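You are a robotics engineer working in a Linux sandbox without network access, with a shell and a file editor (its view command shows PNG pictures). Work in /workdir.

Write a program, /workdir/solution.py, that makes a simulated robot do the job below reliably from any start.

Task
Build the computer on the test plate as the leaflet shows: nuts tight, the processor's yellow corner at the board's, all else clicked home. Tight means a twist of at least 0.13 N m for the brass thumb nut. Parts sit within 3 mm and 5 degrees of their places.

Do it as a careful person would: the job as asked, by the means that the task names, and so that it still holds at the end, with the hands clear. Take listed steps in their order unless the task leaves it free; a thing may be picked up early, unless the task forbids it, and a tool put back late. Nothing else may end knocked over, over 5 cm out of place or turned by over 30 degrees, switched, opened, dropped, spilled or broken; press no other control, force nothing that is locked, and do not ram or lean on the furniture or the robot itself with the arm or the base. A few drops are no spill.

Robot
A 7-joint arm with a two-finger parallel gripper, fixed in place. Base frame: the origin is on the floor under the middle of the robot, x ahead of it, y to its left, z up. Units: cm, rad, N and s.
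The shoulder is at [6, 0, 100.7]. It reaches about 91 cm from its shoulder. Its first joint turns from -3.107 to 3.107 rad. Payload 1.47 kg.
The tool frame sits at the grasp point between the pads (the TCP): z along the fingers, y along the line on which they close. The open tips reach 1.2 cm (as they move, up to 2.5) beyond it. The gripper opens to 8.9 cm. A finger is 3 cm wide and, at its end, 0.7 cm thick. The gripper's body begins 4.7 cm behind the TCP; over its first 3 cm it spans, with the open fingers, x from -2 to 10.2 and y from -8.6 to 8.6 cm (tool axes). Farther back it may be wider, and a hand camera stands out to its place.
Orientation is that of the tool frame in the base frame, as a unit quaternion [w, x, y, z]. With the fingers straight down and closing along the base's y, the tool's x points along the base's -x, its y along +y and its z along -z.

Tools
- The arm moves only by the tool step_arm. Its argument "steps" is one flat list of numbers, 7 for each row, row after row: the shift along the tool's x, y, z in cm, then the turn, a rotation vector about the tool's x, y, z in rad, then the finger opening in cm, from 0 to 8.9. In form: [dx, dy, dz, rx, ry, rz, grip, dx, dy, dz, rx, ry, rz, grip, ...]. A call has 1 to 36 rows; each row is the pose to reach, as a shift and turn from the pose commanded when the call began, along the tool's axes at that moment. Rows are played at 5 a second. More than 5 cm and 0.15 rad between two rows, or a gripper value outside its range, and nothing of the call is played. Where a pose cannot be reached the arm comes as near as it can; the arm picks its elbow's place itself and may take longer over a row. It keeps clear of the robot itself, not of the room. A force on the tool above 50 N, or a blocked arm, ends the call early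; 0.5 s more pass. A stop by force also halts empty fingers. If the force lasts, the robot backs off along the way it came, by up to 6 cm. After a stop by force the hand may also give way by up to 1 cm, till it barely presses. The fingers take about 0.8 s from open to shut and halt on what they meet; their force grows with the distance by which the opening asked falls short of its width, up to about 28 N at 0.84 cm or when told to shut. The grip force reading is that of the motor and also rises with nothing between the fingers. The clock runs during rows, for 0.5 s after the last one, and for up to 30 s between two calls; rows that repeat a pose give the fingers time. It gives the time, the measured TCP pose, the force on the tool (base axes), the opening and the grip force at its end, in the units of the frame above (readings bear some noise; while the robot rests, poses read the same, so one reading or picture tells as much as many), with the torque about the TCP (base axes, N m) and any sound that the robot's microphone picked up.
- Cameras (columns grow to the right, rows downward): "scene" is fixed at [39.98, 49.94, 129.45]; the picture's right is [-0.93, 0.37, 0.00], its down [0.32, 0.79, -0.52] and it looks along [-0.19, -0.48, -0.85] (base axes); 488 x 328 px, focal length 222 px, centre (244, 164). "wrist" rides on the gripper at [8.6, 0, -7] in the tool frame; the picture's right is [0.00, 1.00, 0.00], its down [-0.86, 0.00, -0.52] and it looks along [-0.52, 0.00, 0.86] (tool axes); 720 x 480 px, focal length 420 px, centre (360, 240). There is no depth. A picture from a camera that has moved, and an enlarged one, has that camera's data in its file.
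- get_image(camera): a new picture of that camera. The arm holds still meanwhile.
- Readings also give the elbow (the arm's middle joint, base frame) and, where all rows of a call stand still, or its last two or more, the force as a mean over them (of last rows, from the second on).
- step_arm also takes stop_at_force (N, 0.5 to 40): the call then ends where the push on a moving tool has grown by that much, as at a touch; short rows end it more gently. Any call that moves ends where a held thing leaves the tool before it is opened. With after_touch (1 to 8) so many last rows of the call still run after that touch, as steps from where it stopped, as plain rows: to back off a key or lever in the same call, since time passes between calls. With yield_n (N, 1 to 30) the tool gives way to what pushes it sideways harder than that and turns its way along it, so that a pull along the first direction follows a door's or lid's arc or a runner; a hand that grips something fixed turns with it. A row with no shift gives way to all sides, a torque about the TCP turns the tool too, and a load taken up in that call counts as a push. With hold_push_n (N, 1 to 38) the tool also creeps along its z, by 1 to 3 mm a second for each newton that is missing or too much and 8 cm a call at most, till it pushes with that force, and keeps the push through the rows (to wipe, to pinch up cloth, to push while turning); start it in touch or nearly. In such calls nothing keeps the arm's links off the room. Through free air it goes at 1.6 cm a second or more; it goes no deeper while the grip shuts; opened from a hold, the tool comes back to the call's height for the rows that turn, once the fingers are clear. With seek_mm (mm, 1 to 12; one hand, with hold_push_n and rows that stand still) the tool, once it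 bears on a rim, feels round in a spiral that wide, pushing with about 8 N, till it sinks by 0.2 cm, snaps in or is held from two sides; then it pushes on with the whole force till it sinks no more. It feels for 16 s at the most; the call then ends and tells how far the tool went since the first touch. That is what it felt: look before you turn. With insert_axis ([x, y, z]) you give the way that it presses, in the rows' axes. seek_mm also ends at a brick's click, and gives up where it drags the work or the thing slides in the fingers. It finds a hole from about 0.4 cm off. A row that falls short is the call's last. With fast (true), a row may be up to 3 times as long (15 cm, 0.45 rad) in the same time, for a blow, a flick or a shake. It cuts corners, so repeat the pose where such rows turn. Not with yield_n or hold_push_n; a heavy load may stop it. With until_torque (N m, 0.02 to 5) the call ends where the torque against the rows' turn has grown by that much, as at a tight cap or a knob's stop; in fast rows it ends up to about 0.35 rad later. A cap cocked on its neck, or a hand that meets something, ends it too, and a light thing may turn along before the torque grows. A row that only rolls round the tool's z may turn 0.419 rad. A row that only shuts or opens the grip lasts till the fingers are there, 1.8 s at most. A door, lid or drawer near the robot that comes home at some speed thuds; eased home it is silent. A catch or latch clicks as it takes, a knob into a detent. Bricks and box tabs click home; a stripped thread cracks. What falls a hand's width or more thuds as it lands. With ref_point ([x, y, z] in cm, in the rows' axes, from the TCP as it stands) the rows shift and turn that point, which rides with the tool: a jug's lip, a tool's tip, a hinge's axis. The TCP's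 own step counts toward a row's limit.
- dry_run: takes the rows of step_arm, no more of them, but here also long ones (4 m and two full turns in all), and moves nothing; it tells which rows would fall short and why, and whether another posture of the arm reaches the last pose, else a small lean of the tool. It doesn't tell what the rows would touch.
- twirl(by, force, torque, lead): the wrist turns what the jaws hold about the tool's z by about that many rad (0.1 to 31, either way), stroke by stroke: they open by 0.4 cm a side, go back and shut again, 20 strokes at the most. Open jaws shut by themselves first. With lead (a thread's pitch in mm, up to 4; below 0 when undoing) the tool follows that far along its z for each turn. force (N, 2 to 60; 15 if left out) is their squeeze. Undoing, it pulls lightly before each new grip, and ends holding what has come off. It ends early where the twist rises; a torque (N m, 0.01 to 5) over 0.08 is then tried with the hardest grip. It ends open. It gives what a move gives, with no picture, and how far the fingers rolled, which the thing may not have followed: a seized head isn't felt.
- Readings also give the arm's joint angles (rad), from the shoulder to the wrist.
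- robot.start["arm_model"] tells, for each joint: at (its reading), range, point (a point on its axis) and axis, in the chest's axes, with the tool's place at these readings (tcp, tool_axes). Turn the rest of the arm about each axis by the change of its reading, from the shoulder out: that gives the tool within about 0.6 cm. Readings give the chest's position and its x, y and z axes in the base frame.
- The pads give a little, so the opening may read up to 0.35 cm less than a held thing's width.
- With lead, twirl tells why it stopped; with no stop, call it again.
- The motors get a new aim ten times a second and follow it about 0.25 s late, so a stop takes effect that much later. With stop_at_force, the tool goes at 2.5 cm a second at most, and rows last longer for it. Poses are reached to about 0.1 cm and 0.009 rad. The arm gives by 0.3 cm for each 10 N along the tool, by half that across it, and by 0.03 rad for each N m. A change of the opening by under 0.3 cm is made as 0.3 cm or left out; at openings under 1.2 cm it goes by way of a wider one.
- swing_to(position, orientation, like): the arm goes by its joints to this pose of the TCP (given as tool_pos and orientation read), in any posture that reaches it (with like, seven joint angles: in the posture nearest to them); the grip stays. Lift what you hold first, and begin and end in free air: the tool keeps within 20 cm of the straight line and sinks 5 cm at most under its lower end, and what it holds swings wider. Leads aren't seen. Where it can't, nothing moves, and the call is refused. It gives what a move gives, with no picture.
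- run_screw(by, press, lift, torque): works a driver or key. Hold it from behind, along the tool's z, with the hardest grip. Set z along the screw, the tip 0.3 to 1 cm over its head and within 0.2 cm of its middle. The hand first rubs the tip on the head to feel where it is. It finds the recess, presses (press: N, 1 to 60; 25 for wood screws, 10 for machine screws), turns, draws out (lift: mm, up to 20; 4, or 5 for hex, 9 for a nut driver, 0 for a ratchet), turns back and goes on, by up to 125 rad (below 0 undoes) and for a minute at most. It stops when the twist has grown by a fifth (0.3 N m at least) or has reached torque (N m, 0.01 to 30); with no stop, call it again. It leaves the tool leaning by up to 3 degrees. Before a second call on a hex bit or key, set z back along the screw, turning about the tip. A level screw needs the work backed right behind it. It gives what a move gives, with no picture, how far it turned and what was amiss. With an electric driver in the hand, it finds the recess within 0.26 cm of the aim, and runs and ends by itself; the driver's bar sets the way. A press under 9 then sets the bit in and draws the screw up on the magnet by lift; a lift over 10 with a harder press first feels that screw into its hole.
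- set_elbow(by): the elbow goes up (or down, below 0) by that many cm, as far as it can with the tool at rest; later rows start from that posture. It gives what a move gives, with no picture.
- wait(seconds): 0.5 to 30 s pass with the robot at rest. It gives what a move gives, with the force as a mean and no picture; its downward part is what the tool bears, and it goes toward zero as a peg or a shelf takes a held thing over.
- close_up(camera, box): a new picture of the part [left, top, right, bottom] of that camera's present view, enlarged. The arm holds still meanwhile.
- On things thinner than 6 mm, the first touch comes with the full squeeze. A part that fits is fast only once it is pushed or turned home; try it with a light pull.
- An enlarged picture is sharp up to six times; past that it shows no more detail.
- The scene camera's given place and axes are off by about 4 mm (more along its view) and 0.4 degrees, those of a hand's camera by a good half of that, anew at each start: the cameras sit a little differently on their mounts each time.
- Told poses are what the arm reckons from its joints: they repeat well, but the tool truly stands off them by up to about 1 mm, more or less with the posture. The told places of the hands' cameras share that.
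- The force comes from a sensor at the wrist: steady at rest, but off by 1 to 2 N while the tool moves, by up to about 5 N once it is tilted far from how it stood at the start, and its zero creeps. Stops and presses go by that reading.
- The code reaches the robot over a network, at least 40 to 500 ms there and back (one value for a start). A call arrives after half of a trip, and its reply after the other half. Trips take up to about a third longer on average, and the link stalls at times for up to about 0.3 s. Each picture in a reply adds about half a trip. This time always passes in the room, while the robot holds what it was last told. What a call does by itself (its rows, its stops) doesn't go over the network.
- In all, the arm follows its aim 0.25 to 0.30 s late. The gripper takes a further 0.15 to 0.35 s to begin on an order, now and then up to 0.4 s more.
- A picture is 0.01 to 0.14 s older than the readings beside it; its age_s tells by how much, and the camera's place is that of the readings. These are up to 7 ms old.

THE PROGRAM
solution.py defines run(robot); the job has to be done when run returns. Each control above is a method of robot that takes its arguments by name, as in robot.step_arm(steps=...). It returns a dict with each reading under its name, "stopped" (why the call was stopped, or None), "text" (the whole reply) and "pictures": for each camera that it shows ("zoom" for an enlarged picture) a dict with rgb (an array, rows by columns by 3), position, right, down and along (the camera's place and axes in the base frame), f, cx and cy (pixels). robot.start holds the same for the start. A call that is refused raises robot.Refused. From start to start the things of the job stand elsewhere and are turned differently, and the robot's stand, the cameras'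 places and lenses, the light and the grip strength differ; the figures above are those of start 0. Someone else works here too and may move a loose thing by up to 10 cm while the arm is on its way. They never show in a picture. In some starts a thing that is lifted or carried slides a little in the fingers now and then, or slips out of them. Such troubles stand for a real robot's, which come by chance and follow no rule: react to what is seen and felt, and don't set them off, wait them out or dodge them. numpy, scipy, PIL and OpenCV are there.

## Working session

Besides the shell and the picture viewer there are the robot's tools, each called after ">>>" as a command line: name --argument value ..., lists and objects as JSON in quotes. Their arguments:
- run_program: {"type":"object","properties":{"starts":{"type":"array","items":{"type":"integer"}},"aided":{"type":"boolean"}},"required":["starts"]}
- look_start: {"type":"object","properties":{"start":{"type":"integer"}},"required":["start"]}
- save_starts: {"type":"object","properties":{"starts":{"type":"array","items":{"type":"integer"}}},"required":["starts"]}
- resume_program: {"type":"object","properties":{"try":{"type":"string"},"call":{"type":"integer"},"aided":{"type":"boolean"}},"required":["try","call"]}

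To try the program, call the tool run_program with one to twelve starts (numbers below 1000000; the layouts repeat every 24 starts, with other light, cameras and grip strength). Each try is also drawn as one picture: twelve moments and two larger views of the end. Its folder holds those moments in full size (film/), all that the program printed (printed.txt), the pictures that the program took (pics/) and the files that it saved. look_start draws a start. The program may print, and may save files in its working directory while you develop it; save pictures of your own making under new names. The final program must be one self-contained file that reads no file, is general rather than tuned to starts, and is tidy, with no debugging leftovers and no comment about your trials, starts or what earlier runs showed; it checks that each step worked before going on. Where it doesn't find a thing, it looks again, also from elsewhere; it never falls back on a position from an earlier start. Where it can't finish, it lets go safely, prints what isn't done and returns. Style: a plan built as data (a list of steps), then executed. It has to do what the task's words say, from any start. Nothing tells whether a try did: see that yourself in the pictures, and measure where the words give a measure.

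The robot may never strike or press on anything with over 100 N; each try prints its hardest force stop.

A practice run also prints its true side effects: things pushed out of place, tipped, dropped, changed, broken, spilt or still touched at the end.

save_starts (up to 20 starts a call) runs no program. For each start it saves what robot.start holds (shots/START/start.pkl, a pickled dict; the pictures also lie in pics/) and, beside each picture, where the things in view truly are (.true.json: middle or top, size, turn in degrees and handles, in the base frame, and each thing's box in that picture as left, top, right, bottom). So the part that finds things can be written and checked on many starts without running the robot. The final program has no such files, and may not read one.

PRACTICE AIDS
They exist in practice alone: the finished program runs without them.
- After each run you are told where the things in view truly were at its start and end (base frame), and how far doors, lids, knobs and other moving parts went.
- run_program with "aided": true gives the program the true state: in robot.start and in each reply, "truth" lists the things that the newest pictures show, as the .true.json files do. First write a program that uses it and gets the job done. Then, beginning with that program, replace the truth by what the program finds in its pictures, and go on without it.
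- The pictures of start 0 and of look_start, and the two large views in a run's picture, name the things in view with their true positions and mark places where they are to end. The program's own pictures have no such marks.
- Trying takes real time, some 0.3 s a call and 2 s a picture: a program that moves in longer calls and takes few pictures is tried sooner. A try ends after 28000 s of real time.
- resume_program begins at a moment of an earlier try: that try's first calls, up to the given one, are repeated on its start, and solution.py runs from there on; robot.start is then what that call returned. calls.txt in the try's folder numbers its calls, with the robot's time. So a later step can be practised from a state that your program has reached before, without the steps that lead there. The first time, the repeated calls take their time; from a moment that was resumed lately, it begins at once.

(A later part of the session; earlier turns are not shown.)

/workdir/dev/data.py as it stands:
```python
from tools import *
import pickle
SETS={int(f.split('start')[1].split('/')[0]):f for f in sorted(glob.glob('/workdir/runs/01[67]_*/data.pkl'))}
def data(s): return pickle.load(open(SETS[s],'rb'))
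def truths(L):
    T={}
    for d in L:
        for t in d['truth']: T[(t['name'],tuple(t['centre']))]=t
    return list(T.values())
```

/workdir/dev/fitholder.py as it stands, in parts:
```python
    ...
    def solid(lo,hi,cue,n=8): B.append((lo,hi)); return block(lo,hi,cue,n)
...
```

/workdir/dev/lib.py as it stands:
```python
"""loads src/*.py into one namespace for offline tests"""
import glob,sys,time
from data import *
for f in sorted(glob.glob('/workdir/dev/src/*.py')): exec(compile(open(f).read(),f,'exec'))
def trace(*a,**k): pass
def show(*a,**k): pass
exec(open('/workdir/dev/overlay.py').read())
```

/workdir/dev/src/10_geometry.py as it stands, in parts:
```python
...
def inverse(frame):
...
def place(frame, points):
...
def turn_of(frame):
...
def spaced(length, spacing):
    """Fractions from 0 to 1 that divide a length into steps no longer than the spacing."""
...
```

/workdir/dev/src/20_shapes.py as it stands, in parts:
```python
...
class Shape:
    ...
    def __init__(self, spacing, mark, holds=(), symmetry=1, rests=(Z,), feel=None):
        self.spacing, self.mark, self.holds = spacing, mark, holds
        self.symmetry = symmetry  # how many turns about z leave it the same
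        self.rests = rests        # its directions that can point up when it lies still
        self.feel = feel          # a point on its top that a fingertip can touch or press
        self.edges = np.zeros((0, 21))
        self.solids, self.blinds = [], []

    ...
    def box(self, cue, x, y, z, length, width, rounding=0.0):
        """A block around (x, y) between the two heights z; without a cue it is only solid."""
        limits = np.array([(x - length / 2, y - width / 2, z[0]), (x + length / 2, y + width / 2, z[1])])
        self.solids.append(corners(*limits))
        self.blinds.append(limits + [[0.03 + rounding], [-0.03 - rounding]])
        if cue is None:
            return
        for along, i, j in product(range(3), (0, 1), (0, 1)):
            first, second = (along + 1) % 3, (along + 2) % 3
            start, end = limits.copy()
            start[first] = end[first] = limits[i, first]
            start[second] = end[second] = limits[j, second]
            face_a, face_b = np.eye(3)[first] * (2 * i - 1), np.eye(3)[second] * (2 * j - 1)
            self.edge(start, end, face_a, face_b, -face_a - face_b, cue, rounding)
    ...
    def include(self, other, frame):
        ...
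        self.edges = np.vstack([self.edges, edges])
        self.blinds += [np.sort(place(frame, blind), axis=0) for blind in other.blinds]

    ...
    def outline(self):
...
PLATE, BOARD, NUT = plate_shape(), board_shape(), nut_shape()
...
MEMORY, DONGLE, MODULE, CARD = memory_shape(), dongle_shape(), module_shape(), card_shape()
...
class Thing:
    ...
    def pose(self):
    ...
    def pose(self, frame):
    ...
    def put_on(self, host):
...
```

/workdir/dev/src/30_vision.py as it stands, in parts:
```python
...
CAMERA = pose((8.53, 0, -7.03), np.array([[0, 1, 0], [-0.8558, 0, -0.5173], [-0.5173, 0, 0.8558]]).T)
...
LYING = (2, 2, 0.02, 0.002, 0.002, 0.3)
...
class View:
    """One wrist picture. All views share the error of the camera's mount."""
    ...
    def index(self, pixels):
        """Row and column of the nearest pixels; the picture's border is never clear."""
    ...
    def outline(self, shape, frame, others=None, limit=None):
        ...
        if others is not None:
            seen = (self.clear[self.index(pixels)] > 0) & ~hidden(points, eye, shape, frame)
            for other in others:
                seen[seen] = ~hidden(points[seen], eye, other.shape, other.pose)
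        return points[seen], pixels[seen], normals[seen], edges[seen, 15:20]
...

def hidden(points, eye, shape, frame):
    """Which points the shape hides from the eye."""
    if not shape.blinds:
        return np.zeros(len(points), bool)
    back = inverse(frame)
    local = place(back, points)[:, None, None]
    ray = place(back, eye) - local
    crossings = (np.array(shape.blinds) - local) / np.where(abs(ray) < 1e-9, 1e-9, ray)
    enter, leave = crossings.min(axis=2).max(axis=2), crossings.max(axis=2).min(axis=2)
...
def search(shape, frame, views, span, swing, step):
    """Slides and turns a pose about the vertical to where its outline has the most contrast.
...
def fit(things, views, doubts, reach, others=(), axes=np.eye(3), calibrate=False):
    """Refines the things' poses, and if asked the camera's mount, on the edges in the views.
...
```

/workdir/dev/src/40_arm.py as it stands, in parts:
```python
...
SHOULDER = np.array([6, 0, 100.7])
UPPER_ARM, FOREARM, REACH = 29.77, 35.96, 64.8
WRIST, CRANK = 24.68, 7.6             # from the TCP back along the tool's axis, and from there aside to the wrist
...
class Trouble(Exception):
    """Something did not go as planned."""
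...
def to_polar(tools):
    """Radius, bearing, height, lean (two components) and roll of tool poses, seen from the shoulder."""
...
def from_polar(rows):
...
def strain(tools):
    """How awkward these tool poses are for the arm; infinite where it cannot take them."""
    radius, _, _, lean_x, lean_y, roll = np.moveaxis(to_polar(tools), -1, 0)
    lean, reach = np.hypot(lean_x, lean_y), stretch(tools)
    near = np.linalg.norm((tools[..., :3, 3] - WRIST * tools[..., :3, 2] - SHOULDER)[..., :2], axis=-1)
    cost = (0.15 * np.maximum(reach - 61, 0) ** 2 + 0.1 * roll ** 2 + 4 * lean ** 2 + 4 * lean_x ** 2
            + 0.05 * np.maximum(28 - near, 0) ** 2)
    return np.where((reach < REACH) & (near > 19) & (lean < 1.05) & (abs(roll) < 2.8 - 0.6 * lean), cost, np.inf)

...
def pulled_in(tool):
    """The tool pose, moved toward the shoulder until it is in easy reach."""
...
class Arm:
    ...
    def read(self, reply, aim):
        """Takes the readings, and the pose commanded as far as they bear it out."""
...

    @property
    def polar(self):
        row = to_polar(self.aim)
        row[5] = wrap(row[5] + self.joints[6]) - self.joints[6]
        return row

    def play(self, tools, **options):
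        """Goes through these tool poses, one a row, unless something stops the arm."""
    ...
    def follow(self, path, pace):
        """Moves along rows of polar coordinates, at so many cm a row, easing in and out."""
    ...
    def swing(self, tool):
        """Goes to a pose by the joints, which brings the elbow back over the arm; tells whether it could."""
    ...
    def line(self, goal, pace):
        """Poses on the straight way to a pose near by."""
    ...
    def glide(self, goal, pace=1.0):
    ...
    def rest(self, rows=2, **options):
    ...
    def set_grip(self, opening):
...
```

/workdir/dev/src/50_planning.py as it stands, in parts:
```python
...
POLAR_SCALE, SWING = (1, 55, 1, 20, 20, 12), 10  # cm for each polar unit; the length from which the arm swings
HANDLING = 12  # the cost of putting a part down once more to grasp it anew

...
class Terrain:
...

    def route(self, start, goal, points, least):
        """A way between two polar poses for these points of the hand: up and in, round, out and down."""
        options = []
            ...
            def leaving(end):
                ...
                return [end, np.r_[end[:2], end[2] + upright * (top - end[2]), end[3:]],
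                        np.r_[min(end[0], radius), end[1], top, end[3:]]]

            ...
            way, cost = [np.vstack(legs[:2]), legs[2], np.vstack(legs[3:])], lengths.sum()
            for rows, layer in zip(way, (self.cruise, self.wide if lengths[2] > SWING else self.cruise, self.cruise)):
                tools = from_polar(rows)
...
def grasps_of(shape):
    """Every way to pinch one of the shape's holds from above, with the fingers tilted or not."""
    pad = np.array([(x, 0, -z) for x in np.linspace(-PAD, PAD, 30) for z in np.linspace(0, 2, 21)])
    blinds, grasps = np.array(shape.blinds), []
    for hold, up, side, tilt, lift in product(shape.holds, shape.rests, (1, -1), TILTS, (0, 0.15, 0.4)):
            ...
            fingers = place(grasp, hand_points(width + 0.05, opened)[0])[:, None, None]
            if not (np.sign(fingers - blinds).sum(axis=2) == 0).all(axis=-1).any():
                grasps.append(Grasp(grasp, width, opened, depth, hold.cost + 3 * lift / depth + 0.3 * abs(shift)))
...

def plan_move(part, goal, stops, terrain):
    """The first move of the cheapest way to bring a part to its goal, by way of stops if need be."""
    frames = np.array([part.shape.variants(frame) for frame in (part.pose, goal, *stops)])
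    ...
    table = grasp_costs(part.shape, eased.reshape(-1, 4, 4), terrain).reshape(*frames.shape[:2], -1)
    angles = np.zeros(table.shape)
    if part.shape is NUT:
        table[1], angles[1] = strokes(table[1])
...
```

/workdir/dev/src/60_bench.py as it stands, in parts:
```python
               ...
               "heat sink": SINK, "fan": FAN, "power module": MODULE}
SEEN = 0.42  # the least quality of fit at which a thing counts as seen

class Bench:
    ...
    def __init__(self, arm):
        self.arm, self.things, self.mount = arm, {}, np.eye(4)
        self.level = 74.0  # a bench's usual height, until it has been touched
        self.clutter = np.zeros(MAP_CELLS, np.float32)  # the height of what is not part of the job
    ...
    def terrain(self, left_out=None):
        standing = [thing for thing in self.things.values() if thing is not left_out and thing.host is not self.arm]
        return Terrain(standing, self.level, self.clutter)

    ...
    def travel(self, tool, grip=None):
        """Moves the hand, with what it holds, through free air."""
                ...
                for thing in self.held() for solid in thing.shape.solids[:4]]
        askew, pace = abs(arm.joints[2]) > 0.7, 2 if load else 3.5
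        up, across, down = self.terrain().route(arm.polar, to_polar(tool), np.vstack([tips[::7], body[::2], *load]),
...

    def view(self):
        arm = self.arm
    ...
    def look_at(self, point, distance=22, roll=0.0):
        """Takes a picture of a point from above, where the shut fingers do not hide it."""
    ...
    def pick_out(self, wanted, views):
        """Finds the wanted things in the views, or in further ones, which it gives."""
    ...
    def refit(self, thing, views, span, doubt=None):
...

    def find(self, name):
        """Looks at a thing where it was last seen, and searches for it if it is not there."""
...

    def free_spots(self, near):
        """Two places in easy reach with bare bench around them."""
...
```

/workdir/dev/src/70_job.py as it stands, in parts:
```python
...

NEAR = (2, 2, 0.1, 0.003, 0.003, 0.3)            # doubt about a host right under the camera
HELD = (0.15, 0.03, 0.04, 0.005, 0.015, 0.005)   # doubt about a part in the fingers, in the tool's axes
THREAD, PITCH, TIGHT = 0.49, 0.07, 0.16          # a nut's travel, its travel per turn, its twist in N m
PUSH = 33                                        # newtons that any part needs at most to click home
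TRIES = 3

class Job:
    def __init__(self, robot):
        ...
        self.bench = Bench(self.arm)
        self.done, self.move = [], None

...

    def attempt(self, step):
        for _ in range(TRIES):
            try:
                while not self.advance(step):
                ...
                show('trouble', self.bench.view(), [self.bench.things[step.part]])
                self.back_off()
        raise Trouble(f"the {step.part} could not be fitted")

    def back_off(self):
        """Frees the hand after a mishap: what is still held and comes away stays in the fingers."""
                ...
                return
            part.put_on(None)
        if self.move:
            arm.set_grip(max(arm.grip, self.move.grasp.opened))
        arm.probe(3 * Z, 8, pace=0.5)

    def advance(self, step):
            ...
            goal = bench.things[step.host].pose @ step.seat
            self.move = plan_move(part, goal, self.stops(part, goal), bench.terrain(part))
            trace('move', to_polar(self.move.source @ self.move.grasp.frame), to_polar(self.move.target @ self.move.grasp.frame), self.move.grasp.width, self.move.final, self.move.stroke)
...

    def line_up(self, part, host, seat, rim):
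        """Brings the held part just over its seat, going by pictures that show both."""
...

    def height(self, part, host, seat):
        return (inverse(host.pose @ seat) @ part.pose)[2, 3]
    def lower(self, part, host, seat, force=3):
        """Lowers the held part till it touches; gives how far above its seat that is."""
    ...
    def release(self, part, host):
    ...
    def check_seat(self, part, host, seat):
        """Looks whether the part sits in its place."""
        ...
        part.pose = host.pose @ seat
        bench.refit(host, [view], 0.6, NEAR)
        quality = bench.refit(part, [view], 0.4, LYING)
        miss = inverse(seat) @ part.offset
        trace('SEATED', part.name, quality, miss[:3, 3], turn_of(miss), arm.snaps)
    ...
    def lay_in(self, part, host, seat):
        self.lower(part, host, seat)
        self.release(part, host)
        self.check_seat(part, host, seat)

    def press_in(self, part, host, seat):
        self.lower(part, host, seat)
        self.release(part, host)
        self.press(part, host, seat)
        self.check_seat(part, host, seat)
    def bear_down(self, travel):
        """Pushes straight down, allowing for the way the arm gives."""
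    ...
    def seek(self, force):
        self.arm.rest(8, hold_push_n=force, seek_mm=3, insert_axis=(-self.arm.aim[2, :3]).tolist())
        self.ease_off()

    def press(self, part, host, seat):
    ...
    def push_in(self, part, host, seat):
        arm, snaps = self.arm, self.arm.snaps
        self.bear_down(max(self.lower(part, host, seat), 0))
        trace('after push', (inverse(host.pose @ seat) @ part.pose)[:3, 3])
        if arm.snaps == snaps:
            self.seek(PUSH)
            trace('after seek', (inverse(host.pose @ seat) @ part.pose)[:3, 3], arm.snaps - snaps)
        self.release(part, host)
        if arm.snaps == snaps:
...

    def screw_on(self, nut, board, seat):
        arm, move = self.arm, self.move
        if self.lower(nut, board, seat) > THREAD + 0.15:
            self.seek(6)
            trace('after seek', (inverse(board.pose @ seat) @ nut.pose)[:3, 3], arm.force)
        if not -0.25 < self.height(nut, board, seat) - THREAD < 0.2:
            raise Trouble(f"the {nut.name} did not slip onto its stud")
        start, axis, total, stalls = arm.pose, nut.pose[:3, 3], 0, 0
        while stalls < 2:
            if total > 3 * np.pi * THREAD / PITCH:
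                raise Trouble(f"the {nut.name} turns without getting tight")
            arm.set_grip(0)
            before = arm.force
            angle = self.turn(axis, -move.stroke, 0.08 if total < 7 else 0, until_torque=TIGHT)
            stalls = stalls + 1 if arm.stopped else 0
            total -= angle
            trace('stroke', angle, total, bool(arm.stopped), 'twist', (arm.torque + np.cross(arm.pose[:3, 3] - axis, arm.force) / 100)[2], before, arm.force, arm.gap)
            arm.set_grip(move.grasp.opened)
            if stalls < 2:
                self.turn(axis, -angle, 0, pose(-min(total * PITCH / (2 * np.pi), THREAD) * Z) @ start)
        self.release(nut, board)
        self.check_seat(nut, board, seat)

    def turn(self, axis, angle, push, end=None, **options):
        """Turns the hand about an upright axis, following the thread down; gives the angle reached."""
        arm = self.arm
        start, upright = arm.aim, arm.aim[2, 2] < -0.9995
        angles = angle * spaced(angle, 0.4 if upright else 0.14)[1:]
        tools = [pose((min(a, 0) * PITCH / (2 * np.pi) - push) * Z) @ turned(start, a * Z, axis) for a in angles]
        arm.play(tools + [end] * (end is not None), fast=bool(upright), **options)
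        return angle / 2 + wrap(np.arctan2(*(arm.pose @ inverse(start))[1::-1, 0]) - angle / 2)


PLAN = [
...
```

```bash
cd /workdir/dev; python3 - <<'E'
def sub(p,*pairs):
    s=open(p).read()
    for a,b in zip(pairs[::2],pairs[1::2]):
        assert a in s,(p,a); s=s.replace(a,b)
    open(p,'w').write(s)
open('ed.py','w').write('''def sub(p,*pairs):
    import glob; p=glob.glob('/workdir/dev/src/'+p+'*')[0]; s=open(p).read()
    for a,b in zip(pairs[::2],pairs[1::2]):
        assert a in s,(p,a); s=s.replace(a,b)
    open(p,'w').write(s)
def between(p,a,b,new):
    import glob; p=glob.glob('/workdir/dev/src/'+p+'*')[0]; s=open(p).read()
    i=s.index(a); j=s.index(b,i) if b else len(s); open(p,'w').write(s[:i]+new+s[j:])
''')
from ed import *
sub('20','''        self.solids, self.blinds = [], []''','''        self.solids = []  # the corners of its blocks and drums
        self.cores = []   # the limits of blocks just inside those''',
 'self.blinds.append','self.cores.append','''        self.blinds += [np.sort(place(frame, blind), axis=0) for blind in other.blinds]''','''        self.cores += [np.sort(place(frame, core), axis=0) for core in other.cores]''',
 '''        self.cores.append(np.array([(x - 0.69 * radius, y - 0.69 * radius, z[0] + 0.03),
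                                     (x''','''        self.cores.append(np.array([(x - 0.69 * radius, y - 0.69 * radius, z[0] + 0.03),
                                    (x''',
 '''    @property
    def radius(self):''','''    @property
    def hulls(self):
        return [(solid.min(axis=0), solid.max(axis=0)) for solid in self.solids]

    @property
    def radius(self):''')
sub('30','~hidden(points, eye, shape, frame)','~hidden(points, eye, shape.cores, frame)','hidden(points[seen], eye, other.shape, other.pose)','hidden(points[seen], eye, other.shape.hulls, other.pose)',
 '''def hidden(points, eye, shape, frame):
    """Which points the shape hides from the eye."""
    if not shape.blinds:
        return np.zeros(len(points), bool)
''','''def hidden(points, eye, blocks, frame):
    """Which points these blocks, given by their limits in a frame, hide from the eye."""
''','np.array(shape.blinds) - local','np.array(blocks) - local')
sub('40','''    cost = (0.15 * np.maximum(reach - 61, 0) ** 2 + 0.1 * roll ** 2 + 4 * lean ** 2 + 4 * lean_x ** 2
            + 0.05 * np.maximum(28 - near, 0) ** 2)
    return np.where((reach < REACH) & (near > 19) & (lean < 1.05) & (abs(roll) < 2.8 - 0.6 * lean), cost, np.inf)''',
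'''    cost = (0.15 * np.maximum(reach - 61, 0) ** 2 + 0.1 * np.maximum(26 - reach, 0) ** 2
            + 0.1 * roll ** 2 + 4 * lean ** 2 + 10 * lean_x ** 2)
    return np.where((19 < reach) & (reach < REACH) & (lean < 1.05) & (abs(roll) < 2.8 - 0.6 * lean), cost, np.inf)''',
'''    near = np.linalg.norm((tools[..., :3, 3] - WRIST * tools[..., :3, 2] - SHOULDER)[..., :2], axis=-1)
''','',
'''    radius, _, _, lean_x, lean_y, roll = np.moveaxis(to_polar(tools), -1, 0)''','''    lean_x, lean_y, roll = np.moveaxis(to_polar(tools), -1, 0)[3:]''',
'''    @property
    def polar(self):''','''    @property
    def askew(self):
        """Whether the elbow or the wrist has drifted out of the arm's upright plane."""
        return abs(self.joints[2]) > 0.6 or abs(self.joints[4]) > 1

    @property
    def polar(self):''')
sub('50','blinds, grasps = np.array(shape.blinds), []','cores, grasps = np.array(shape.cores), []','fingers - blinds','fingers - cores',
 'HANDLING = 12 ','HANDLING = 5 ',
 '''    def route(self, start, goal, points, least):
        """A way between two polar poses for these points of the hand: up and in, round, out and down."""''',
 '''    def route(self, start, goal, points, least, swung):
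        """A way between two polar poses for these points of the hand: up and in, across, out and down."""''',
 '''np.r_[min(end[0], radius), end[1], top, end[3:]]]''','''np.r_[min(end[0], radius), end[1], top, 0 if swung else end[3], end[4:]]]''',
 'self.wide if lengths[2] > SWING else self.cruise','self.wide if swung else self.cruise',
 '''def plan_move(part, goal, stops, terrain):
    """The first move of the cheapest way to bring a part to its goal, by way of stops if need be."""''',
 '''def plan_move(part, goal, stops, terrain, failed):
    """The first move of the cheapest way to bring a part to its goal, by way of stops if need be.

    Grasps like those that have failed are shunned."""''',
 '''    angles = np.zeros(table.shape)
''','''    grasps = np.array([grasp.frame for grasp in grasps_of(part.shape)])
    table[1] += 6 * (1 - grasps[:, 2, 2] ** 2)
    for grasp in failed:
        table += 0.5 * ((grasps[:, :3, :3] * grasp.frame[:3, :3]).sum(axis=(1, 2)) > 2.99)
    angles = np.zeros(table.shape)
''')
between('60','        askew, pace = ','    def view(self)','''        start, goal, askew, pace = arm.polar, to_polar(tool), arm.askew, 2 if load else 3.5
        swung = askew or np.linalg.norm(((goal - start) * POLAR_SCALE)[[0, 1, 5]]) > SWING
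        up, across, down = self.terrain().route(start, goal, np.vstack([tips[::7], body[::2], *load]), 19 * askew, swung)
        arm.grip = arm.grip if grip is None else grip
        if swung:
            arm.follow(up, pace)
            swung = (askew or not arm.askew) and arm.swing(from_polar(across)[-1])
            arm.follow(down if swung else np.vstack([across, down]), pace)
        else:
            arm.follow(np.vstack([up, across, down]), pace)
        arm.rest(1)
        if np.linalg.norm(arm.pose[:3, 3] - tool[:3, 3]) > 1:
            raise Trouble("the arm did not get to where it was sent")

''')
between('60','    def find(self, name)','    def free_spots','''    def confirm(self, thing, view, doubt=KNOWN):
        """Refines a thing's pose if the view shows it about where it was thought to be."""
        before, others = thing.pose, [other for other in self.things.values() if other is not thing]
        share = fit([thing], [view], [doubt], 0.3, others)[0]
        trace('confirm', thing.name, share, (thing.pose - before)[:3, 3])
        show('confirm', view, [thing], others)
        if share < 0.5:
            thing.pose = before
        return share >= 0.5

    def find(self, name):
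        """Looks at a thing where it was last seen, and searches for it if it is not there."""
        thing = self.things[name]
        before, middle = thing.pose, place(thing.pose, thing.shape.outline.mean(axis=0))
        rolls = (-0.9, 0.9, 0) if thing.shape is MODULE else (0,)
        if name not in self.fallen:
            if self.refit(thing, [self.look_at(middle, 18 + thing.shape.radius, roll) for roll in rolls], 1.2) > SEEN:
                return thing
        thing.pose = before
        trace('LOST', name)
        self.pick_out({name: thing.shape}, [self.look_at(middle, 36, roll) for roll in (-0.8, 0.8)])
        self.fallen.discard(name)
        return self.things[name]

''')
sub('60','''        self.arm, self.things, self.mount = arm, {}, np.eye(4)
''','''        self.arm, self.things, self.fallen, self.mount = arm, {}, set(), np.eye(4)
''','''SEEN = 0.42''','''KNOWN = (0.15, 0.15, 0.05, 0.002, 0.002, 0.01)  # doubt about a thing that has been seen from close by
SEEN = 0.42''',
'''        standing = [thing for thing in self.things.values() if thing is not left_out and thing.host is not self.arm]''',
'''        standing = [thing for thing in self.things.values()
                    if thing is not left_out and thing.host is not self.arm and thing.name not in self.fallen]''')
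sub('70','''NEAR = (2, 2, 0.1, 0.003, 0.003, 0.3)            # doubt about a host right under the camera
HELD = (0.15, 0.03, 0.04, 0.005, 0.015, 0.005)   # doubt about a part in the fingers, in the tool's axes
''','''HELD = (0.06, 0.03, 0.25, 0.005, 0.015, 0.005)   # doubt about a part in the fingers, in the tool's axes
SAGGING = (0.1, 0.1, 0.25, 0.03, 0.03, 0.01)     # the same for the board, which is held off its middle
''','TRIES = 3','TRIES = 4',
'self.done, self.move = [], None','self.done, self.move, self.failed = [], None, []',
'''    def attempt(self, step):
''','''    def attempt(self, step):
        self.failed = []
''',
'''                self.back_off()
''','''                self.failed += [self.move.grasp] if self.move else []
                self.back_off()
''',
'''            part.put_on(None)
''','''            part.put_on(None)
            part.pose = pose((self.bench.level - part.pose[2, 3]) * Z) @ part.pose
            self.bench.fallen.add(part.name)
''','bench.terrain(part))','bench.terrain(part), self.failed)')
between('70','    def line_up(','    def height(','''    def find_in_hand(self, part, view, gripped):
        """Sees how far a part has slid down in the fingers since it was gripped."""
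        tool, trials = self.arm.pose, []
        for slide in np.arange(0, self.move.grasp.depth, 0.3):
            part.offset = pose(slide * Z) @ gripped
            share = fit([part], [view], [SAGGING if part.shape is BOARD else HELD], 0.3, axes=tool[:3, :3])[0]
            trials.append((share + search(part.shape, part.pose, [view], 0, 0, 0.08)[0] - 0.05 * slide, share, part.offset))
        _, share, part.offset = max(trials, key=lambda trial: trial[0])
        trace('held', part.name, share, place(part.offset, part.shape.mark.centre) - place(gripped, part.shape.mark.centre), turn_of(part.offset @ inverse(gripped)) * 1000, self.arm.gap, np.array([t[0] for t in trials]))
        show('hover', view, [part], list(self.bench.things.values()))

    def line_up(self, part, host, seat, rim):
        """Brings the held part just over its seat, going by pictures that show both."""
        arm, bench, gripped = self.arm, self.bench, part.offset

        def hovering(height):
            return pose((rim + height) * Z) @ host.pose @ seat @ inverse(part.offset)

        bench.travel(pulled_in(hovering(2)))
        view = bench.view()
        if part.shape is not BOARD and not bench.confirm(host, view):
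            bench.find(host.name)
            bench.travel(pulled_in(hovering(2)))
            view = bench.view()
        self.find_in_hand(part, view, gripped)
        arm.glide(hovering(0.9))
        view = bench.view()
        self.find_in_hand(part, view, gripped)
        if part.shape is not BOARD:
            bench.confirm(host, view)
        arm.play(arm.line(hovering(0.3), 0.5), stop_at_force=4)

''')
sub('70','''        bench.refit(host, [view], 0.6, NEAR)
        quality = bench.refit(part, [view], 0.4, LYING)
''','''        bench.confirm(host, view)
        quality = bench.refit(part, [view], 0.4, LYING)
''',
'''        self.arm.rest(8, hold_push_n=force, seek_mm=3, insert_axis=(-self.arm.aim[2, :3]).tolist())
''','''        self.arm.rest(8, hold_push_n=force, seek_mm=3, insert_axis=(-self.arm.aim[2, :3]).tolist())
        trace('seek', self.arm.stopped, self.arm.force)
''',
'''        self.bear_down(max(self.lower(part, host, seat), 0))
        trace('after push', (inverse(host.pose @ seat) @ part.pose)[:3, 3])
        if arm.snaps == snaps:
            self.seek(PUSH)
            trace('after seek', (inverse(host.pose @ seat) @ part.pose)[:3, 3], arm.snaps - snaps)
''','''        self.lower(part, host, seat)
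        for _ in range(2):
            if arm.snaps == snaps:
                self.seek(PUSH)
                trace('after seek', (inverse(host.pose @ seat) @ part.pose)[:3, 3], arm.snaps - snaps)
        if arm.snaps == snaps and self.height(part, host, seat) > 0.3:
            raise Trouble(f"the {part.name} did not go in")
''')
between('70','    def screw_on(','    def turn(','''    def screw_on(self, nut, board, seat):
        arm, move = self.arm, self.move
        self.lower(nut, board, seat)
        self.seek(6)
        trace('after seek', (inverse(board.pose @ seat) @ nut.pose)[:3, 3], arm.force)
        if abs(self.height(nut, board, seat) - THREAD) > 0.28:
            raise Trouble(f"the {nut.name} did not slip onto its stud")
        start, axis, total, snug = arm.pose, nut.pose[:3, 3], 0, False
        while True:
            arm.set_grip(0)
            if snug:
                slack = self.twist(axis)
                angle = self.turn(axis, -0.6, 0.08)
                arm.rest()
                trace('TWIST', self.twist(axis) - slack, total, arm.force)
                if self.twist(axis) - slack > TIGHT:
                    break
            else:
                angle = self.turn(axis, -move.stroke, push=0.08 * (total < 7), until_torque=0.14)
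            snug, total = bool(arm.stopped), total - angle
            trace('stroke', angle, total, snug, arm.force, arm.gap)
            if total > 3 * np.pi * THREAD / PITCH:
                raise Trouble(f"the {nut.name} turns without getting tight")
            arm.set_grip(move.grasp.opened)
            self.turn(axis, -angle, end=pose(-min(total * PITCH / (2 * np.pi), THREAD) * Z) @ start)
        self.release(nut, board)
        self.check_seat(nut, board, seat)

    def twist(self, axis):
        """The torque on the tool about an upright axis."""
        return (self.arm.torque + np.cross(self.arm.pose[:3, 3] - axis, self.arm.force) / 100)[2]

''')
sub('70','''def turn(self, axis, angle, push, end=None, **options):''','''def turn(self, axis, angle, pace=0.4, push=0.0, end=None, **options):''',
'spaced(angle, 0.4 if upright else 0.14)','spaced(angle, pace if upright else min(pace, 0.14))','0.49, 0.07, 0.16 ','0.49, 0.07, 0.14 ')
E
grep -h stroke ../runs/019_start10/log.txt | tail -4; grep -B1 -A1 -h "until_torque" ../runs/019_start10/mycalls.txt | grep stopped | cut -c1-420 | head -3; sed -i 's/View(d\[.pic.\],0,/V0(d["pic"],/g' resid.py t_*.py; cat >> lib.py <<'E'
def V0(p,m,gap=0):
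    ax=np.array([p['right'],p['down'],p['along']]).T
    return View(p,np.array(p['position'])-ax@CAMERA[:3,:3].T@CAMERA[:3,3],gap,m)
E
```

```text
[277 469] stroke -4.977 29.871 False twist 0.020 [0.23 0.29 0.3 ] [3.4 1.  0.4] 1.850
[284 482] stroke -4.979 34.850 False twist -0.023 [0.09 0.09 0.38] [ 1.3 -1.9  0.2] 1.780
[291 494] stroke -3.667 38.517 True twist -0.132 [ 0.17 -0.11  0.37] [0.4 0.7 0.6] 1.780
[298 503] stroke -0.148 38.665 True twist -0.111 [-1.13 -1.32  0.94] [-1.2 -0.8  0.2] 1.780
193 336.1 step_arm n=13 {'fast': True, 'until_torque': 0.16} p=[59.79, 20.72, 79.33] F=[-2.6, -1.2, 0.5] T=[0.1, 0.02, -0.22] g=1.78/27.6 q=[-1.87 -1.08  1.91  1.7   1.11  1.21  0.38] ['stopped in row 11: the torque grew by the amount asked; the commanded pose is now the measured one']
200 345.4 step_arm n=13 {'fast': True, 'until_torque': 0.16} p=[60.11, 20.55, 79.35] F=[-0.8, -1.0, 0.2] T=[-0.01, 0.01, -0.13] g=1.78/27.8 q=[-2.12 -0.76  2.35  1.73  0.65  0.93 -2.9 ] ['stopped in row 2: the torque grew by the amount asked; the commanded pose is now the measured one']
291 493.9 step_arm n=13 {'fast': True, 'until_torque': 0.16} p=[59.37, 39.69, 79.47] F=[0.4, 0.7, 0.6] T=[0.08, 0.06, -0.13] g=1.78/27.2 q=[ 0.5   0.87  0.21  1.27 -0.2   1.02  1.25] ['stopped in row 11: the torque grew by the amount asked; the commanded pose is now the measured one']
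```

```bash
cd /workdir/dev; ls; wc -l src/*; cat src/10_geometry* src/20_shapes*
```

```text
ba1.py
base0.py
board007.pkl
build.py
data.py
e1.py
e2.py
e3.py
e4.py
e5.py
ed.py
eng0.py
fitboard.py
fitboard2.py
fitholder.py
fitsmall.py
hov.py
kin0.py
lib.py
mont.py
mount10.pkl
mounts.pkl
overlay.py
p0.py
p1.py
p2.py
p3.py
p4.py
resid.py
s1.py
src
t_bench.py
t_cal.py
t_close.py
t_detect.py
t_grasps.py
tools.py
vm.py
wrap.py
x1.py
x2.py
   73 src/10_geometry.py
  304 src/20_shapes.py
  272 src/30_vision.py
  172 src/40_arm.py
  181 src/50_planning.py
  235 src/60_bench.py
  312 src/70_job.py
 1549 total
"""Builds the computer on the test plate, in the order of the leaflet.

Things are found by fitting the outlines of their models to wrist pictures. Grasps and
put-downs are chosen against a height map of the bench. Each part is lined up with its
seat in one picture of both, pushed home, and checked by sound, touch and sight.
Lengths are in cm, angles in rad; a pose is a 4 x 4 matrix.
"""
from collections import namedtuple
from functools import lru_cache
from itertools import product

import cv2
import numpy as np
from scipy.spatial.transform import Rotation

# ------------------------------------------------------------------ geometry

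X, Y, Z = np.eye(3)


def pose(position=(0, 0, 0), axes=np.eye(3)):
    matrix = np.eye(4)
    matrix[:3, :3], matrix[:3, 3] = axes, position
    return matrix


def spin(vector):
    """The pose that turns by a rotation vector."""
    return pose(axes=cv2.Rodrigues(np.asarray(vector, float))[0])


def at(x=0.0, y=0.0, z=0.0, yaw=0.0):
    return pose((x, y, z)) @ spin(Z * yaw)


def inverse(frame):
    return pose(-frame[:3, 3] @ frame[:3, :3], frame[:3, :3].T)


def place(frame, points):
    return np.asarray(points) @ frame[:3, :3].T + frame[:3, 3]


def turned(frame, vector, pivot):
    """The frame turned about a point, by a rotation vector in the base's axes."""
    return pose(pivot) @ spin(vector) @ pose(-np.asarray(pivot)) @ frame


def turn_of(frame):
    return Rotation.from_matrix(frame[:3, :3]).as_rotvec()


def apart(a, b):
    """Distance and angle between two poses."""
    return np.linalg.norm(a[:3, 3] - b[:3, 3]), np.linalg.norm(turn_of(inverse(a) @ b))


def unit(vectors):
    return vectors / (np.linalg.norm(vectors, axis=-1, keepdims=True) + 1e-12)


def wrap(angle):
    return (angle + np.pi) % (2 * np.pi) - np.pi


def corners(low, high):
    return np.array(list(product(*zip(low, high))), float)


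def spaced(length, spacing):
    """Fractions from 0 to 1 that divide a length into steps no longer than the spacing."""
    return np.linspace(0, 1, int(np.ceil(abs(length) / spacing - 1e-9)) + 1)


# ------------------------------------------------------------------ models of the things

# A cue says how the inside of an outline differs from the outside, as weights of the
# channels of a view: lightness, redness, greenness, yellowness and lack of colour.
LIGHT, RED, GREEN, YELLOW, GREY = np.eye(5)
DARK, PURPLE, BLUE = -LIGHT, -GREEN, -YELLOW
NOT_BLUE, NOT_GREEN, NOT_RED = YELLOW, -GREEN, -RED

# The patch of colour by which a thing is first noticed, and how strong that colour is at least.
Mark = namedtuple("Mark", "cue centre width area least", defaults=[-np.inf])
# A block of a part that the fingers may pinch across one axis, and where along it.
Hold = namedtuple("Hold", "axis low high shifts cost", defaults=[(0,), 0.0])


class Shape:
    """Edge points for the camera, and solids for the hand to keep clear of."""

    def __init__(self, spacing, mark, holds=(), symmetry=1, rests=(Z,), feel=None):
        self.spacing, self.mark, self.holds = spacing, mark, holds
        self.symmetry = symmetry  # how many turns about z leave it the same
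        self.rests = rests        # its directions that can point up when it lies still
        self.feel = feel          # a point on its top that a fingertip can touch or press
        self.edges = np.zeros((0, 21))
        self.solids = []  # the corners of its blocks and drums
        self.cores = []   # the limits of blocks just inside those

    def edge(self, start, end, face_a, face_b, inward, cue, rounding=0.0, count=None):
        """An edge is seen as an outline where just one of its two faces is in view."""
        count = count or max(2, round(np.linalg.norm(end - start) / self.spacing))
        rows = [np.r_[start + (end - start) * share, unit(end - start), face_a, face_b, inward, cue, rounding]
                for share in 0.1 + 0.8 * (np.arange(count) + 0.5) / count]
        self.edges = np.vstack([self.edges, rows])

    def face(self, cue, points, normal=Z, count=None):
        points = np.array(points, float)
        for start, end in zip(points, np.roll(points, -1, axis=0)):
            inward = unit(np.cross(normal, end - start))
            inward *= np.sign(inward @ (points.mean(axis=0) - start))
            self.edge(start, end, normal, np.zeros(3), inward, cue, count=count)

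    def patch(self, cue, x, y, z, length, width, normal=Z):
        signs = [(-1, -1), (1, -1), (1, 1), (-1, 1)]
        self.face(cue, [(x + i * length / 2, y + j * width / 2, z) for i, j in signs], normal)

    def disc(self, cue, x, y, z, radius, count=12, normal=Z):
        ring = np.arange(count) * 2 * np.pi / count
        outer = radius / np.cos(np.pi / count)
        self.face(cue, [(x + outer * np.cos(a), y + outer * np.sin(a), z) for a in ring], normal, count=1)

    def box(self, cue, x, y, z, length, width, rounding=0.0):
        """A block around (x, y) between the two heights z; without a cue it is only solid."""
        limits = np.array([(x - length / 2, y - width / 2, z[0]), (x + length / 2, y + width / 2, z[1])])
        self.solids.append(corners(*limits))
        self.cores.append(limits + [[0.03 + rounding], [-0.03 - rounding]])
        if cue is None:
            return
        for along, i, j in product(range(3), (0, 1), (0, 1)):
            first, second = (along + 1) % 3, (along + 2) % 3
            start, end = limits.copy()
            start[first] = end[first] = limits[i, first]
            start[second] = end[second] = limits[j, second]
            face_a, face_b = np.eye(3)[first] * (2 * i - 1), np.eye(3)[second] * (2 * j - 1)
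            self.edge(start, end, face_a, face_b, -face_a - face_b, cue, rounding)

    def drum(self, cue, x, y, z, radius, count=16):
        half = np.pi / count
        ring = [np.array([np.cos(a), np.sin(a), 0]) for a in np.arange(2 * count + 1) * half]
        self.solids.append(np.array([(x, y, height) + radius * out for out in ring[::2] for height in z]))
        self.cores.append(np.array([(x - 0.69 * radius, y - 0.69 * radius, z[0] + 0.03),
                                    (x + 0.69 * radius, y + 0.69 * radius, z[1] - 0.03)]))
        if cue is None:
            return
        for before, out, after in zip(ring[::2], ring[1::2], ring[2::2]):
            foot, head = [(x, y, height) + radius * out for height in z]
            self.edge(foot, head, before, after, -out, cue)
            for rim, cap in ((foot, -Z), (head, Z)):
                along = 0.01 * np.cross(Z, out)
                self.edge(rim - along, rim + along, out, cap, -out - cap, cue, count=1)

    def include(self, other, frame):
        edges = other.edges.copy()
        edges[:, :15] = (edges[:, :15].reshape(-1, 5, 3) @ frame[:3, :3].T).reshape(-1, 15)
        edges[:, :3] += frame[:3, 3]
        self.edges = np.vstack([self.edges, edges])
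        self.cores += [np.sort(place(frame, core), axis=0) for core in other.cores]

    @property
    def outline(self):
        return np.vstack(self.solids)

    @property
    def hulls(self):
        return [(solid.min(axis=0), solid.max(axis=0)) for solid in self.solids]

    @property
    def radius(self):
        return np.linalg.norm(self.outline - self.mark.centre, axis=1).max()

    def variants(self, frame):
        """All poses that look the same as this one."""
        return [frame @ at(yaw=2 * np.pi * k / self.symmetry) for k in range(self.symmetry)]

    def resting(self, up):
        """The pose in which it lies on z = 0 with this direction of its own pointing up."""
        turn = spin(X * np.pi if up @ Z < -0.5 else np.cross(up, Z) * np.pi / 2)
        return at(z=-place(turn, self.outline)[:, 2].min()) @ turn


STUDS = [(9.5, 8.5), (-9.5, 8.5), (9.5, -8.5), (-9.5, -8.5)]
PLATE_TOP, STUD_TOP, BOARD_LEVEL, HOLDER_TOP, REST_LEVEL = 0.8, 3.0, 2.16, 0.8, 2.66
ROUND = 24


def plate_shape():
    shape = Shape(1.2, Mark(YELLOW, (0, 9.4, PLATE_TOP), 1.6, 19, 0.45), feel=(0, 0, PLATE_TOP))
    shape.box(NOT_BLUE, 0, 0, (0, PLATE_TOP), 23, 21, rounding=0.1)
    for _ in range(3):
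        shape.patch(YELLOW, 0, 9.4, PLATE_TOP, 12, 1.6)
    for x, y in STUDS:
        shape.drum(YELLOW, x, y, (PLATE_TOP, 2.0), 0.42, count=8)
        shape.drum(YELLOW, x, y, (2.0, STUD_TOP - 0.1), 0.2, count=8)
    return shape


def board_shape():
    """Its origin lies in the middle of its upper face."""
    holds = [Hold(1, (-2, -7.19, 0.04), (2, -3.91, 0.62))]
    shape = Shape(0.9, Mark(GREEN, (0, 0, 0), 16, 330), holds, feel=(0, -2.4, 0))
    shape.box(GREEN, 0, 0, (-0.16, 0), 21, 19)
    for x, y in STUDS:
        shape.disc(LIGHT, x, y, 0, 0.56, count=16)
    capacitors = ([(x, 6.3) for x in range(-2, 4)] + [(-5, 3.4 + 0.9 * k) for k in range(4)]
                  + [(-9.2, -2 + 1.2 * k) for k in range(4)])
    for x, y in capacitors:
        shape.drum(None, x, y, (0, 0.57), 0.3)
        shape.disc(LIGHT, x, y, 0.57, 0.29, count=6)
    shape.box(None, 0.5, 2, (0, 0.5), 4.4, 4.4)
    shape.patch(NOT_GREEN, 0.5, 2, 0.48, 4.4, 4.4)
    shape.face(RED, [(-2.5, -1, 0), (-1.25, -1, 0), (-2.5, 0.25, 0)])
    for y in (-4.3, -6.8):
        shape.box(BLUE, 0, y, (0, 0.62), 14, 0.78, rounding=0.08)
        for x in (-7.17, 7.17):
            shape.box(None, x, y, (0, 1.17), 0.41, 0.67)
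            shape.patch(LIGHT, x, y, 1.17, 0.41, 0.67)
    shape.box(NOT_GREEN, -7.2, 1.2, (0, 0.72), 0.67, 8.94, rounding=0.08)
    shape.box(BLUE, -4.4, -1.7, (0, 1.56), 2.2, 2.2)
    shape.drum(NOT_GREEN, 6, -1.3, (0, 0.52), 1.19)
    for x in (-3.05, 4.05):
        shape.drum(NOT_GREEN, x, 2, (0, 0.77), 0.39, count=8)
        shape.drum(None, x, 2, (0.77, 1.74), 0.16)
    for x, width, top in [(-3.1, 1.7, 2.67), (-1, 1.7, 2.97), (1.1, 1.7, 2.67), (3.1, 1.4, 1.57)]:
        shape.box(None, x, 8.3, (0, top), width, 2.4)
        shape.patch(LIGHT, x, 8.3, top, width, 2.4)
    shape.box(NOT_GREEN + LIGHT, 9.2, 1.5, (0, 1.1), 1.3, 5.4, rounding=0.05)
    shape.box(None, 6.2, 4.8, (0, 1.26), 1.53, 0.79)
    shape.patch(LIGHT, 6.2, 4.8, 1.26, 1.53, 0.79)
    return shape


def nut_shape():
    holds = [Hold(1, (-0.3, -0.93, 0.75), (0.3, 0.93, 2.08))]
    shape = Shape(0.3, Mark(YELLOW, (0, 0, 2.08), 1.8, 3.2, 0.25), holds, symmetry=ROUND, feel=(0, 0, 2.08))
    shape.drum(NOT_BLUE, 0, 0, (0, 1.18), 0.63)
    shape.drum(NOT_BLUE, 0, 0, (1.18, 2.08), 0.91)
    shape.disc(RED + LIGHT, 0, 0, 2.08, 0.9, count=40)
    return shape


def processor_shape():
    holds = [Hold(axis, (-1.63, -1.63, 0.15), (1.63, 1.63, 0.43)) for axis in (0, 1)]
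    shape = Shape(0.35, Mark(LIGHT, (0, 0, 0.43), 3.2, 10.5), holds, feel=(0, 0, 0.43))
    shape.box(GREEN, 0, 0, (0, 0.15), 3.75, 3.75)
    shape.box(None, 0, 0, (0.15, 0.43), 3.25, 3.25)
    shape.patch(LIGHT, 0, 0, 0.41, 3.25, 3.25)
    shape.face(YELLOW, [(-1.55, -1.55, 0.43), (-0.65, -1.55, 0.43), (-1.55, -0.65, 0.43)], count=7)
    return shape


def cell_shape():
    holds = [Hold(1, (-0.3, -1, 0), (0.3, 1, 0.32))]
    shape = Shape(0.3, Mark(LIGHT, (0, 0, 0.32), 2, 3.1), holds, symmetry=ROUND, feel=(0, 0, 0.32))
    shape.drum(None, 0, 0, (0, 0.32), 1.0)
    shape.disc(LIGHT, 0, 0, 0.31, 0.99, count=36)
    return shape


def sink_shape():
    holds = [Hold(axis, (-2.8, -2.8, 1.4), (2.8, 2.8, 3.0), cost=cost) for axis, cost in ((1, 0), (0, 1))]
    shape = Shape(0.45, Mark(NOT_BLUE, (0, 0, 2.6), 5.6, 38), holds, symmetry=2, feel=(0, 0, 3))
    shape.box(None, 0, 0, (0, 2.55), 5.2, 5.2)
    shape.box(GREY, 0, 0, (2.55, 3.0), 5.6, 5.6, rounding=0.05)
    for y in (-2.55, 2.55):
        shape.edge(np.array([-2.5, y, 3]), np.array([2.5, y, 3]), Z, 0 * Z, -Y * np.sign(y), LIGHT)
    for x in (-3.5, 3.5):
        shape.box(GREY, x, 0, (0, 0.39), 1.6, 1.4, rounding=0.03)
    return shape


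def fan_shape():
    holds = [Hold(1, (-2.5, -2.5, 0.5), (2.5, 2.5, 1.5))]
    shape = Shape(0.5, Mark(LIGHT, (0, 0, 1.4), 1.7, 2.3), holds, symmetry=4, feel=(0, 0, 1.5))
    shape.box(DARK, 0, 0, (0, 1.5), 5, 5, rounding=0.05)
    shape.disc(LIGHT, 0, 0, 1.49, 0.84, count=30)
    return shape


def memory_shape():
    holds = [Hold(1, (-1.5, -0.3, 1.6), (1.5, 0.3, 3.2), shifts=(0, -2, 2))]
    shape = Shape(0.6, Mark(RED, (0, 0, 2.4), 1.0, 16, 0.2), holds, feel=(0, 0, 3.2))
    shape.box(None, 0, 0, (0, 3.1), 13.3, 0.13)
    shape.box(RED, 0, 0, (0.75, 3.2), 12.7, 0.6, rounding=0.05)
    shape.face(NOT_RED, [(-5.6, -0.3, 1.3), (-0.7, -0.3, 1.3), (-0.7, -0.3, 2.6), (-5.6, -0.3, 2.6)], -Y)
    for x in (-6.35, 6.35):
        shape.edge(np.array([x, -0.25, 3.18]), np.array([x, 0.25, 3.18]), Z, 0 * X, -X * np.sign(x), RED, count=4)
    return shape


def dongle_shape():
    holds = [Hold(axis, (-0.85, -0.45, 2.5), (0.85, 0.45, 4.2), cost=cost) for axis, cost in ((1, 0), (0, 0.5))]
    shape = Shape(0.2, Mark(PURPLE, (0, 0, 3.2), 1.2, 2.6), holds, feel=(0, 0, 4.2))
    shape.box(None, 0, 0, (0, 1.2), 1.2, 0.45)
    shape.box(PURPLE, 0, 0, (1.2, 4.2), 1.7, 0.9, rounding=0.2)
    return shape


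def module_shape():
    holds = [Hold(0, (-0.59, -1.5, 1.9), (0.59, 1.5, 3.6)),
             Hold(1, (-0.59, -2.3, 2.2), (0.59, 2.3, 3.6), shifts=(0, -0.4, 0.4), cost=0.5),
             Hold(1, (-0.6, -2.62, 0.92), (0.6, 2.62, 1.59), cost=1),
             Hold(2, (-0.46, -1.5, 0), (0.46, 1.5, 3.6), cost=1)]
    shape = Shape(0.35, Mark(YELLOW, (0, 0, 2.6), 2, 9.5, 0.45), holds, symmetry=2, rests=(X, Z), feel=(0, 0, 3.6))
    shape.box(LIGHT, 0, 0, (0, 0.92), 0.93, 5.0, rounding=0.03)
    shape.box(LIGHT, 0, 0, (0.92, 1.59), 1.2, 5.24, rounding=0.05)
    shape.box(YELLOW, 0, 0, (1.59, 3.6), 1.18, 4.6, rounding=0.05)
    for x in (-0.59, 0.59):
        shape.edge(np.array([x, -2.3, 1.6]), np.array([x, 2.3, 1.6]), X * np.sign(x), 0 * X, Z, YELLOW)
    return shape


def card_shape():
    """Its circuit board lies in the plane x = 0, with its own heat sink on the +x side."""
    holds = [Hold(0, (-0.08, -1.4, 3.7), (0.92, 1.4, 5.4), shifts=(0, -1.4, 1.4))]
    shape = Shape(0.5, Mark(DARK, (0.4, 0, 4), 1.5, 14), holds, feel=(0, 0, 5.8))
    shape.box(None, 0, 0, (0, 1.9), 0.16, 8.5)
    shape.box(BLUE, 0, 0, (1.9, 5.8), 0.16, 10)
    shape.box(DARK, 0.5, 0, (1.9, 5.4), 0.84, 6)
    shape.box(None, 0.41, 4.4, (1.9, 5.5), 0.67, 1.2)
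    shape.face(LIGHT, [(0.08, 3.8, 5.5), (0.75, 3.8, 5.5), (0.75, 5, 5.5), (0.08, 5, 5.5)], count=4)
    return shape


PLATE, BOARD, NUT = plate_shape(), board_shape(), nut_shape()
PROCESSOR, CELL, SINK, FAN = processor_shape(), cell_shape(), sink_shape(), fan_shape()
MEMORY, DONGLE, MODULE, CARD = memory_shape(), dongle_shape(), module_shape(), card_shape()

# The pockets of the parts holder, whose origin is in the middle of its upper face.
POCKETS = {
    "processor": (PROCESSOR, at(7.8, -5.5, 1)),
    "coin cell": (CELL, at(7.8, 0.5, 1)),
    "first memory module": (MEMORY, at(-3.2, -6.2)),
    "second memory module": (MEMORY, at(-3.2, -2.2)),
    "dongle": (DONGLE, at(7.8, 6.2)),
    "graphics card": (CARD, at(-3.2, 6.2, 0, -np.pi / 2)),
}


def holder_shape(stocked):
    shape = Shape(0.8, Mark(RED, (-3.2, -2.2, 2.4), 1.0, 16, 0.2))
    shape.box(NOT_BLUE, 0, 0, (-HOLDER_TOP, 0), 22, 17, rounding=0.05)
    for y, length in ((-6.2, 13.9), (-2.2, 13.9), (6.2, 10.6)):
        shape.box(None, -3.2, y, (0, 0.7), length, 0.7)
    shape.box(None, -3.2, 1.8, (0, 0.5), 5.7, 1.6)
    shape.box(None, 7.8, 6.2, (0, 1.0), 1.8, 1.05)
    for part, frame in POCKETS.values() if stocked else ():
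        shape.include(part, frame)
    return shape


HOLDER, STOCKED_HOLDER = holder_shape(False), holder_shape(True)


class Thing:
    """A thing of the job. It moves along with its host: the thing it sits on, or the arm."""

    def __init__(self, name, shape, frame, host=None):
        self.name, self.shape, self.host = name, shape, host
        self.pose = frame

    @property
    def pose(self):
        return self.host.pose @ self.offset if self.host else self.offset

    @pose.setter
    def pose(self, frame):
        self.offset = inverse(self.host.pose) @ frame if self.host else frame

    @property
    def centre(self):
        return place(self.pose, self.shape.mark.centre)

    def put_on(self, host):
        frame, self.host = self.pose, host
        self.pose = frame
```

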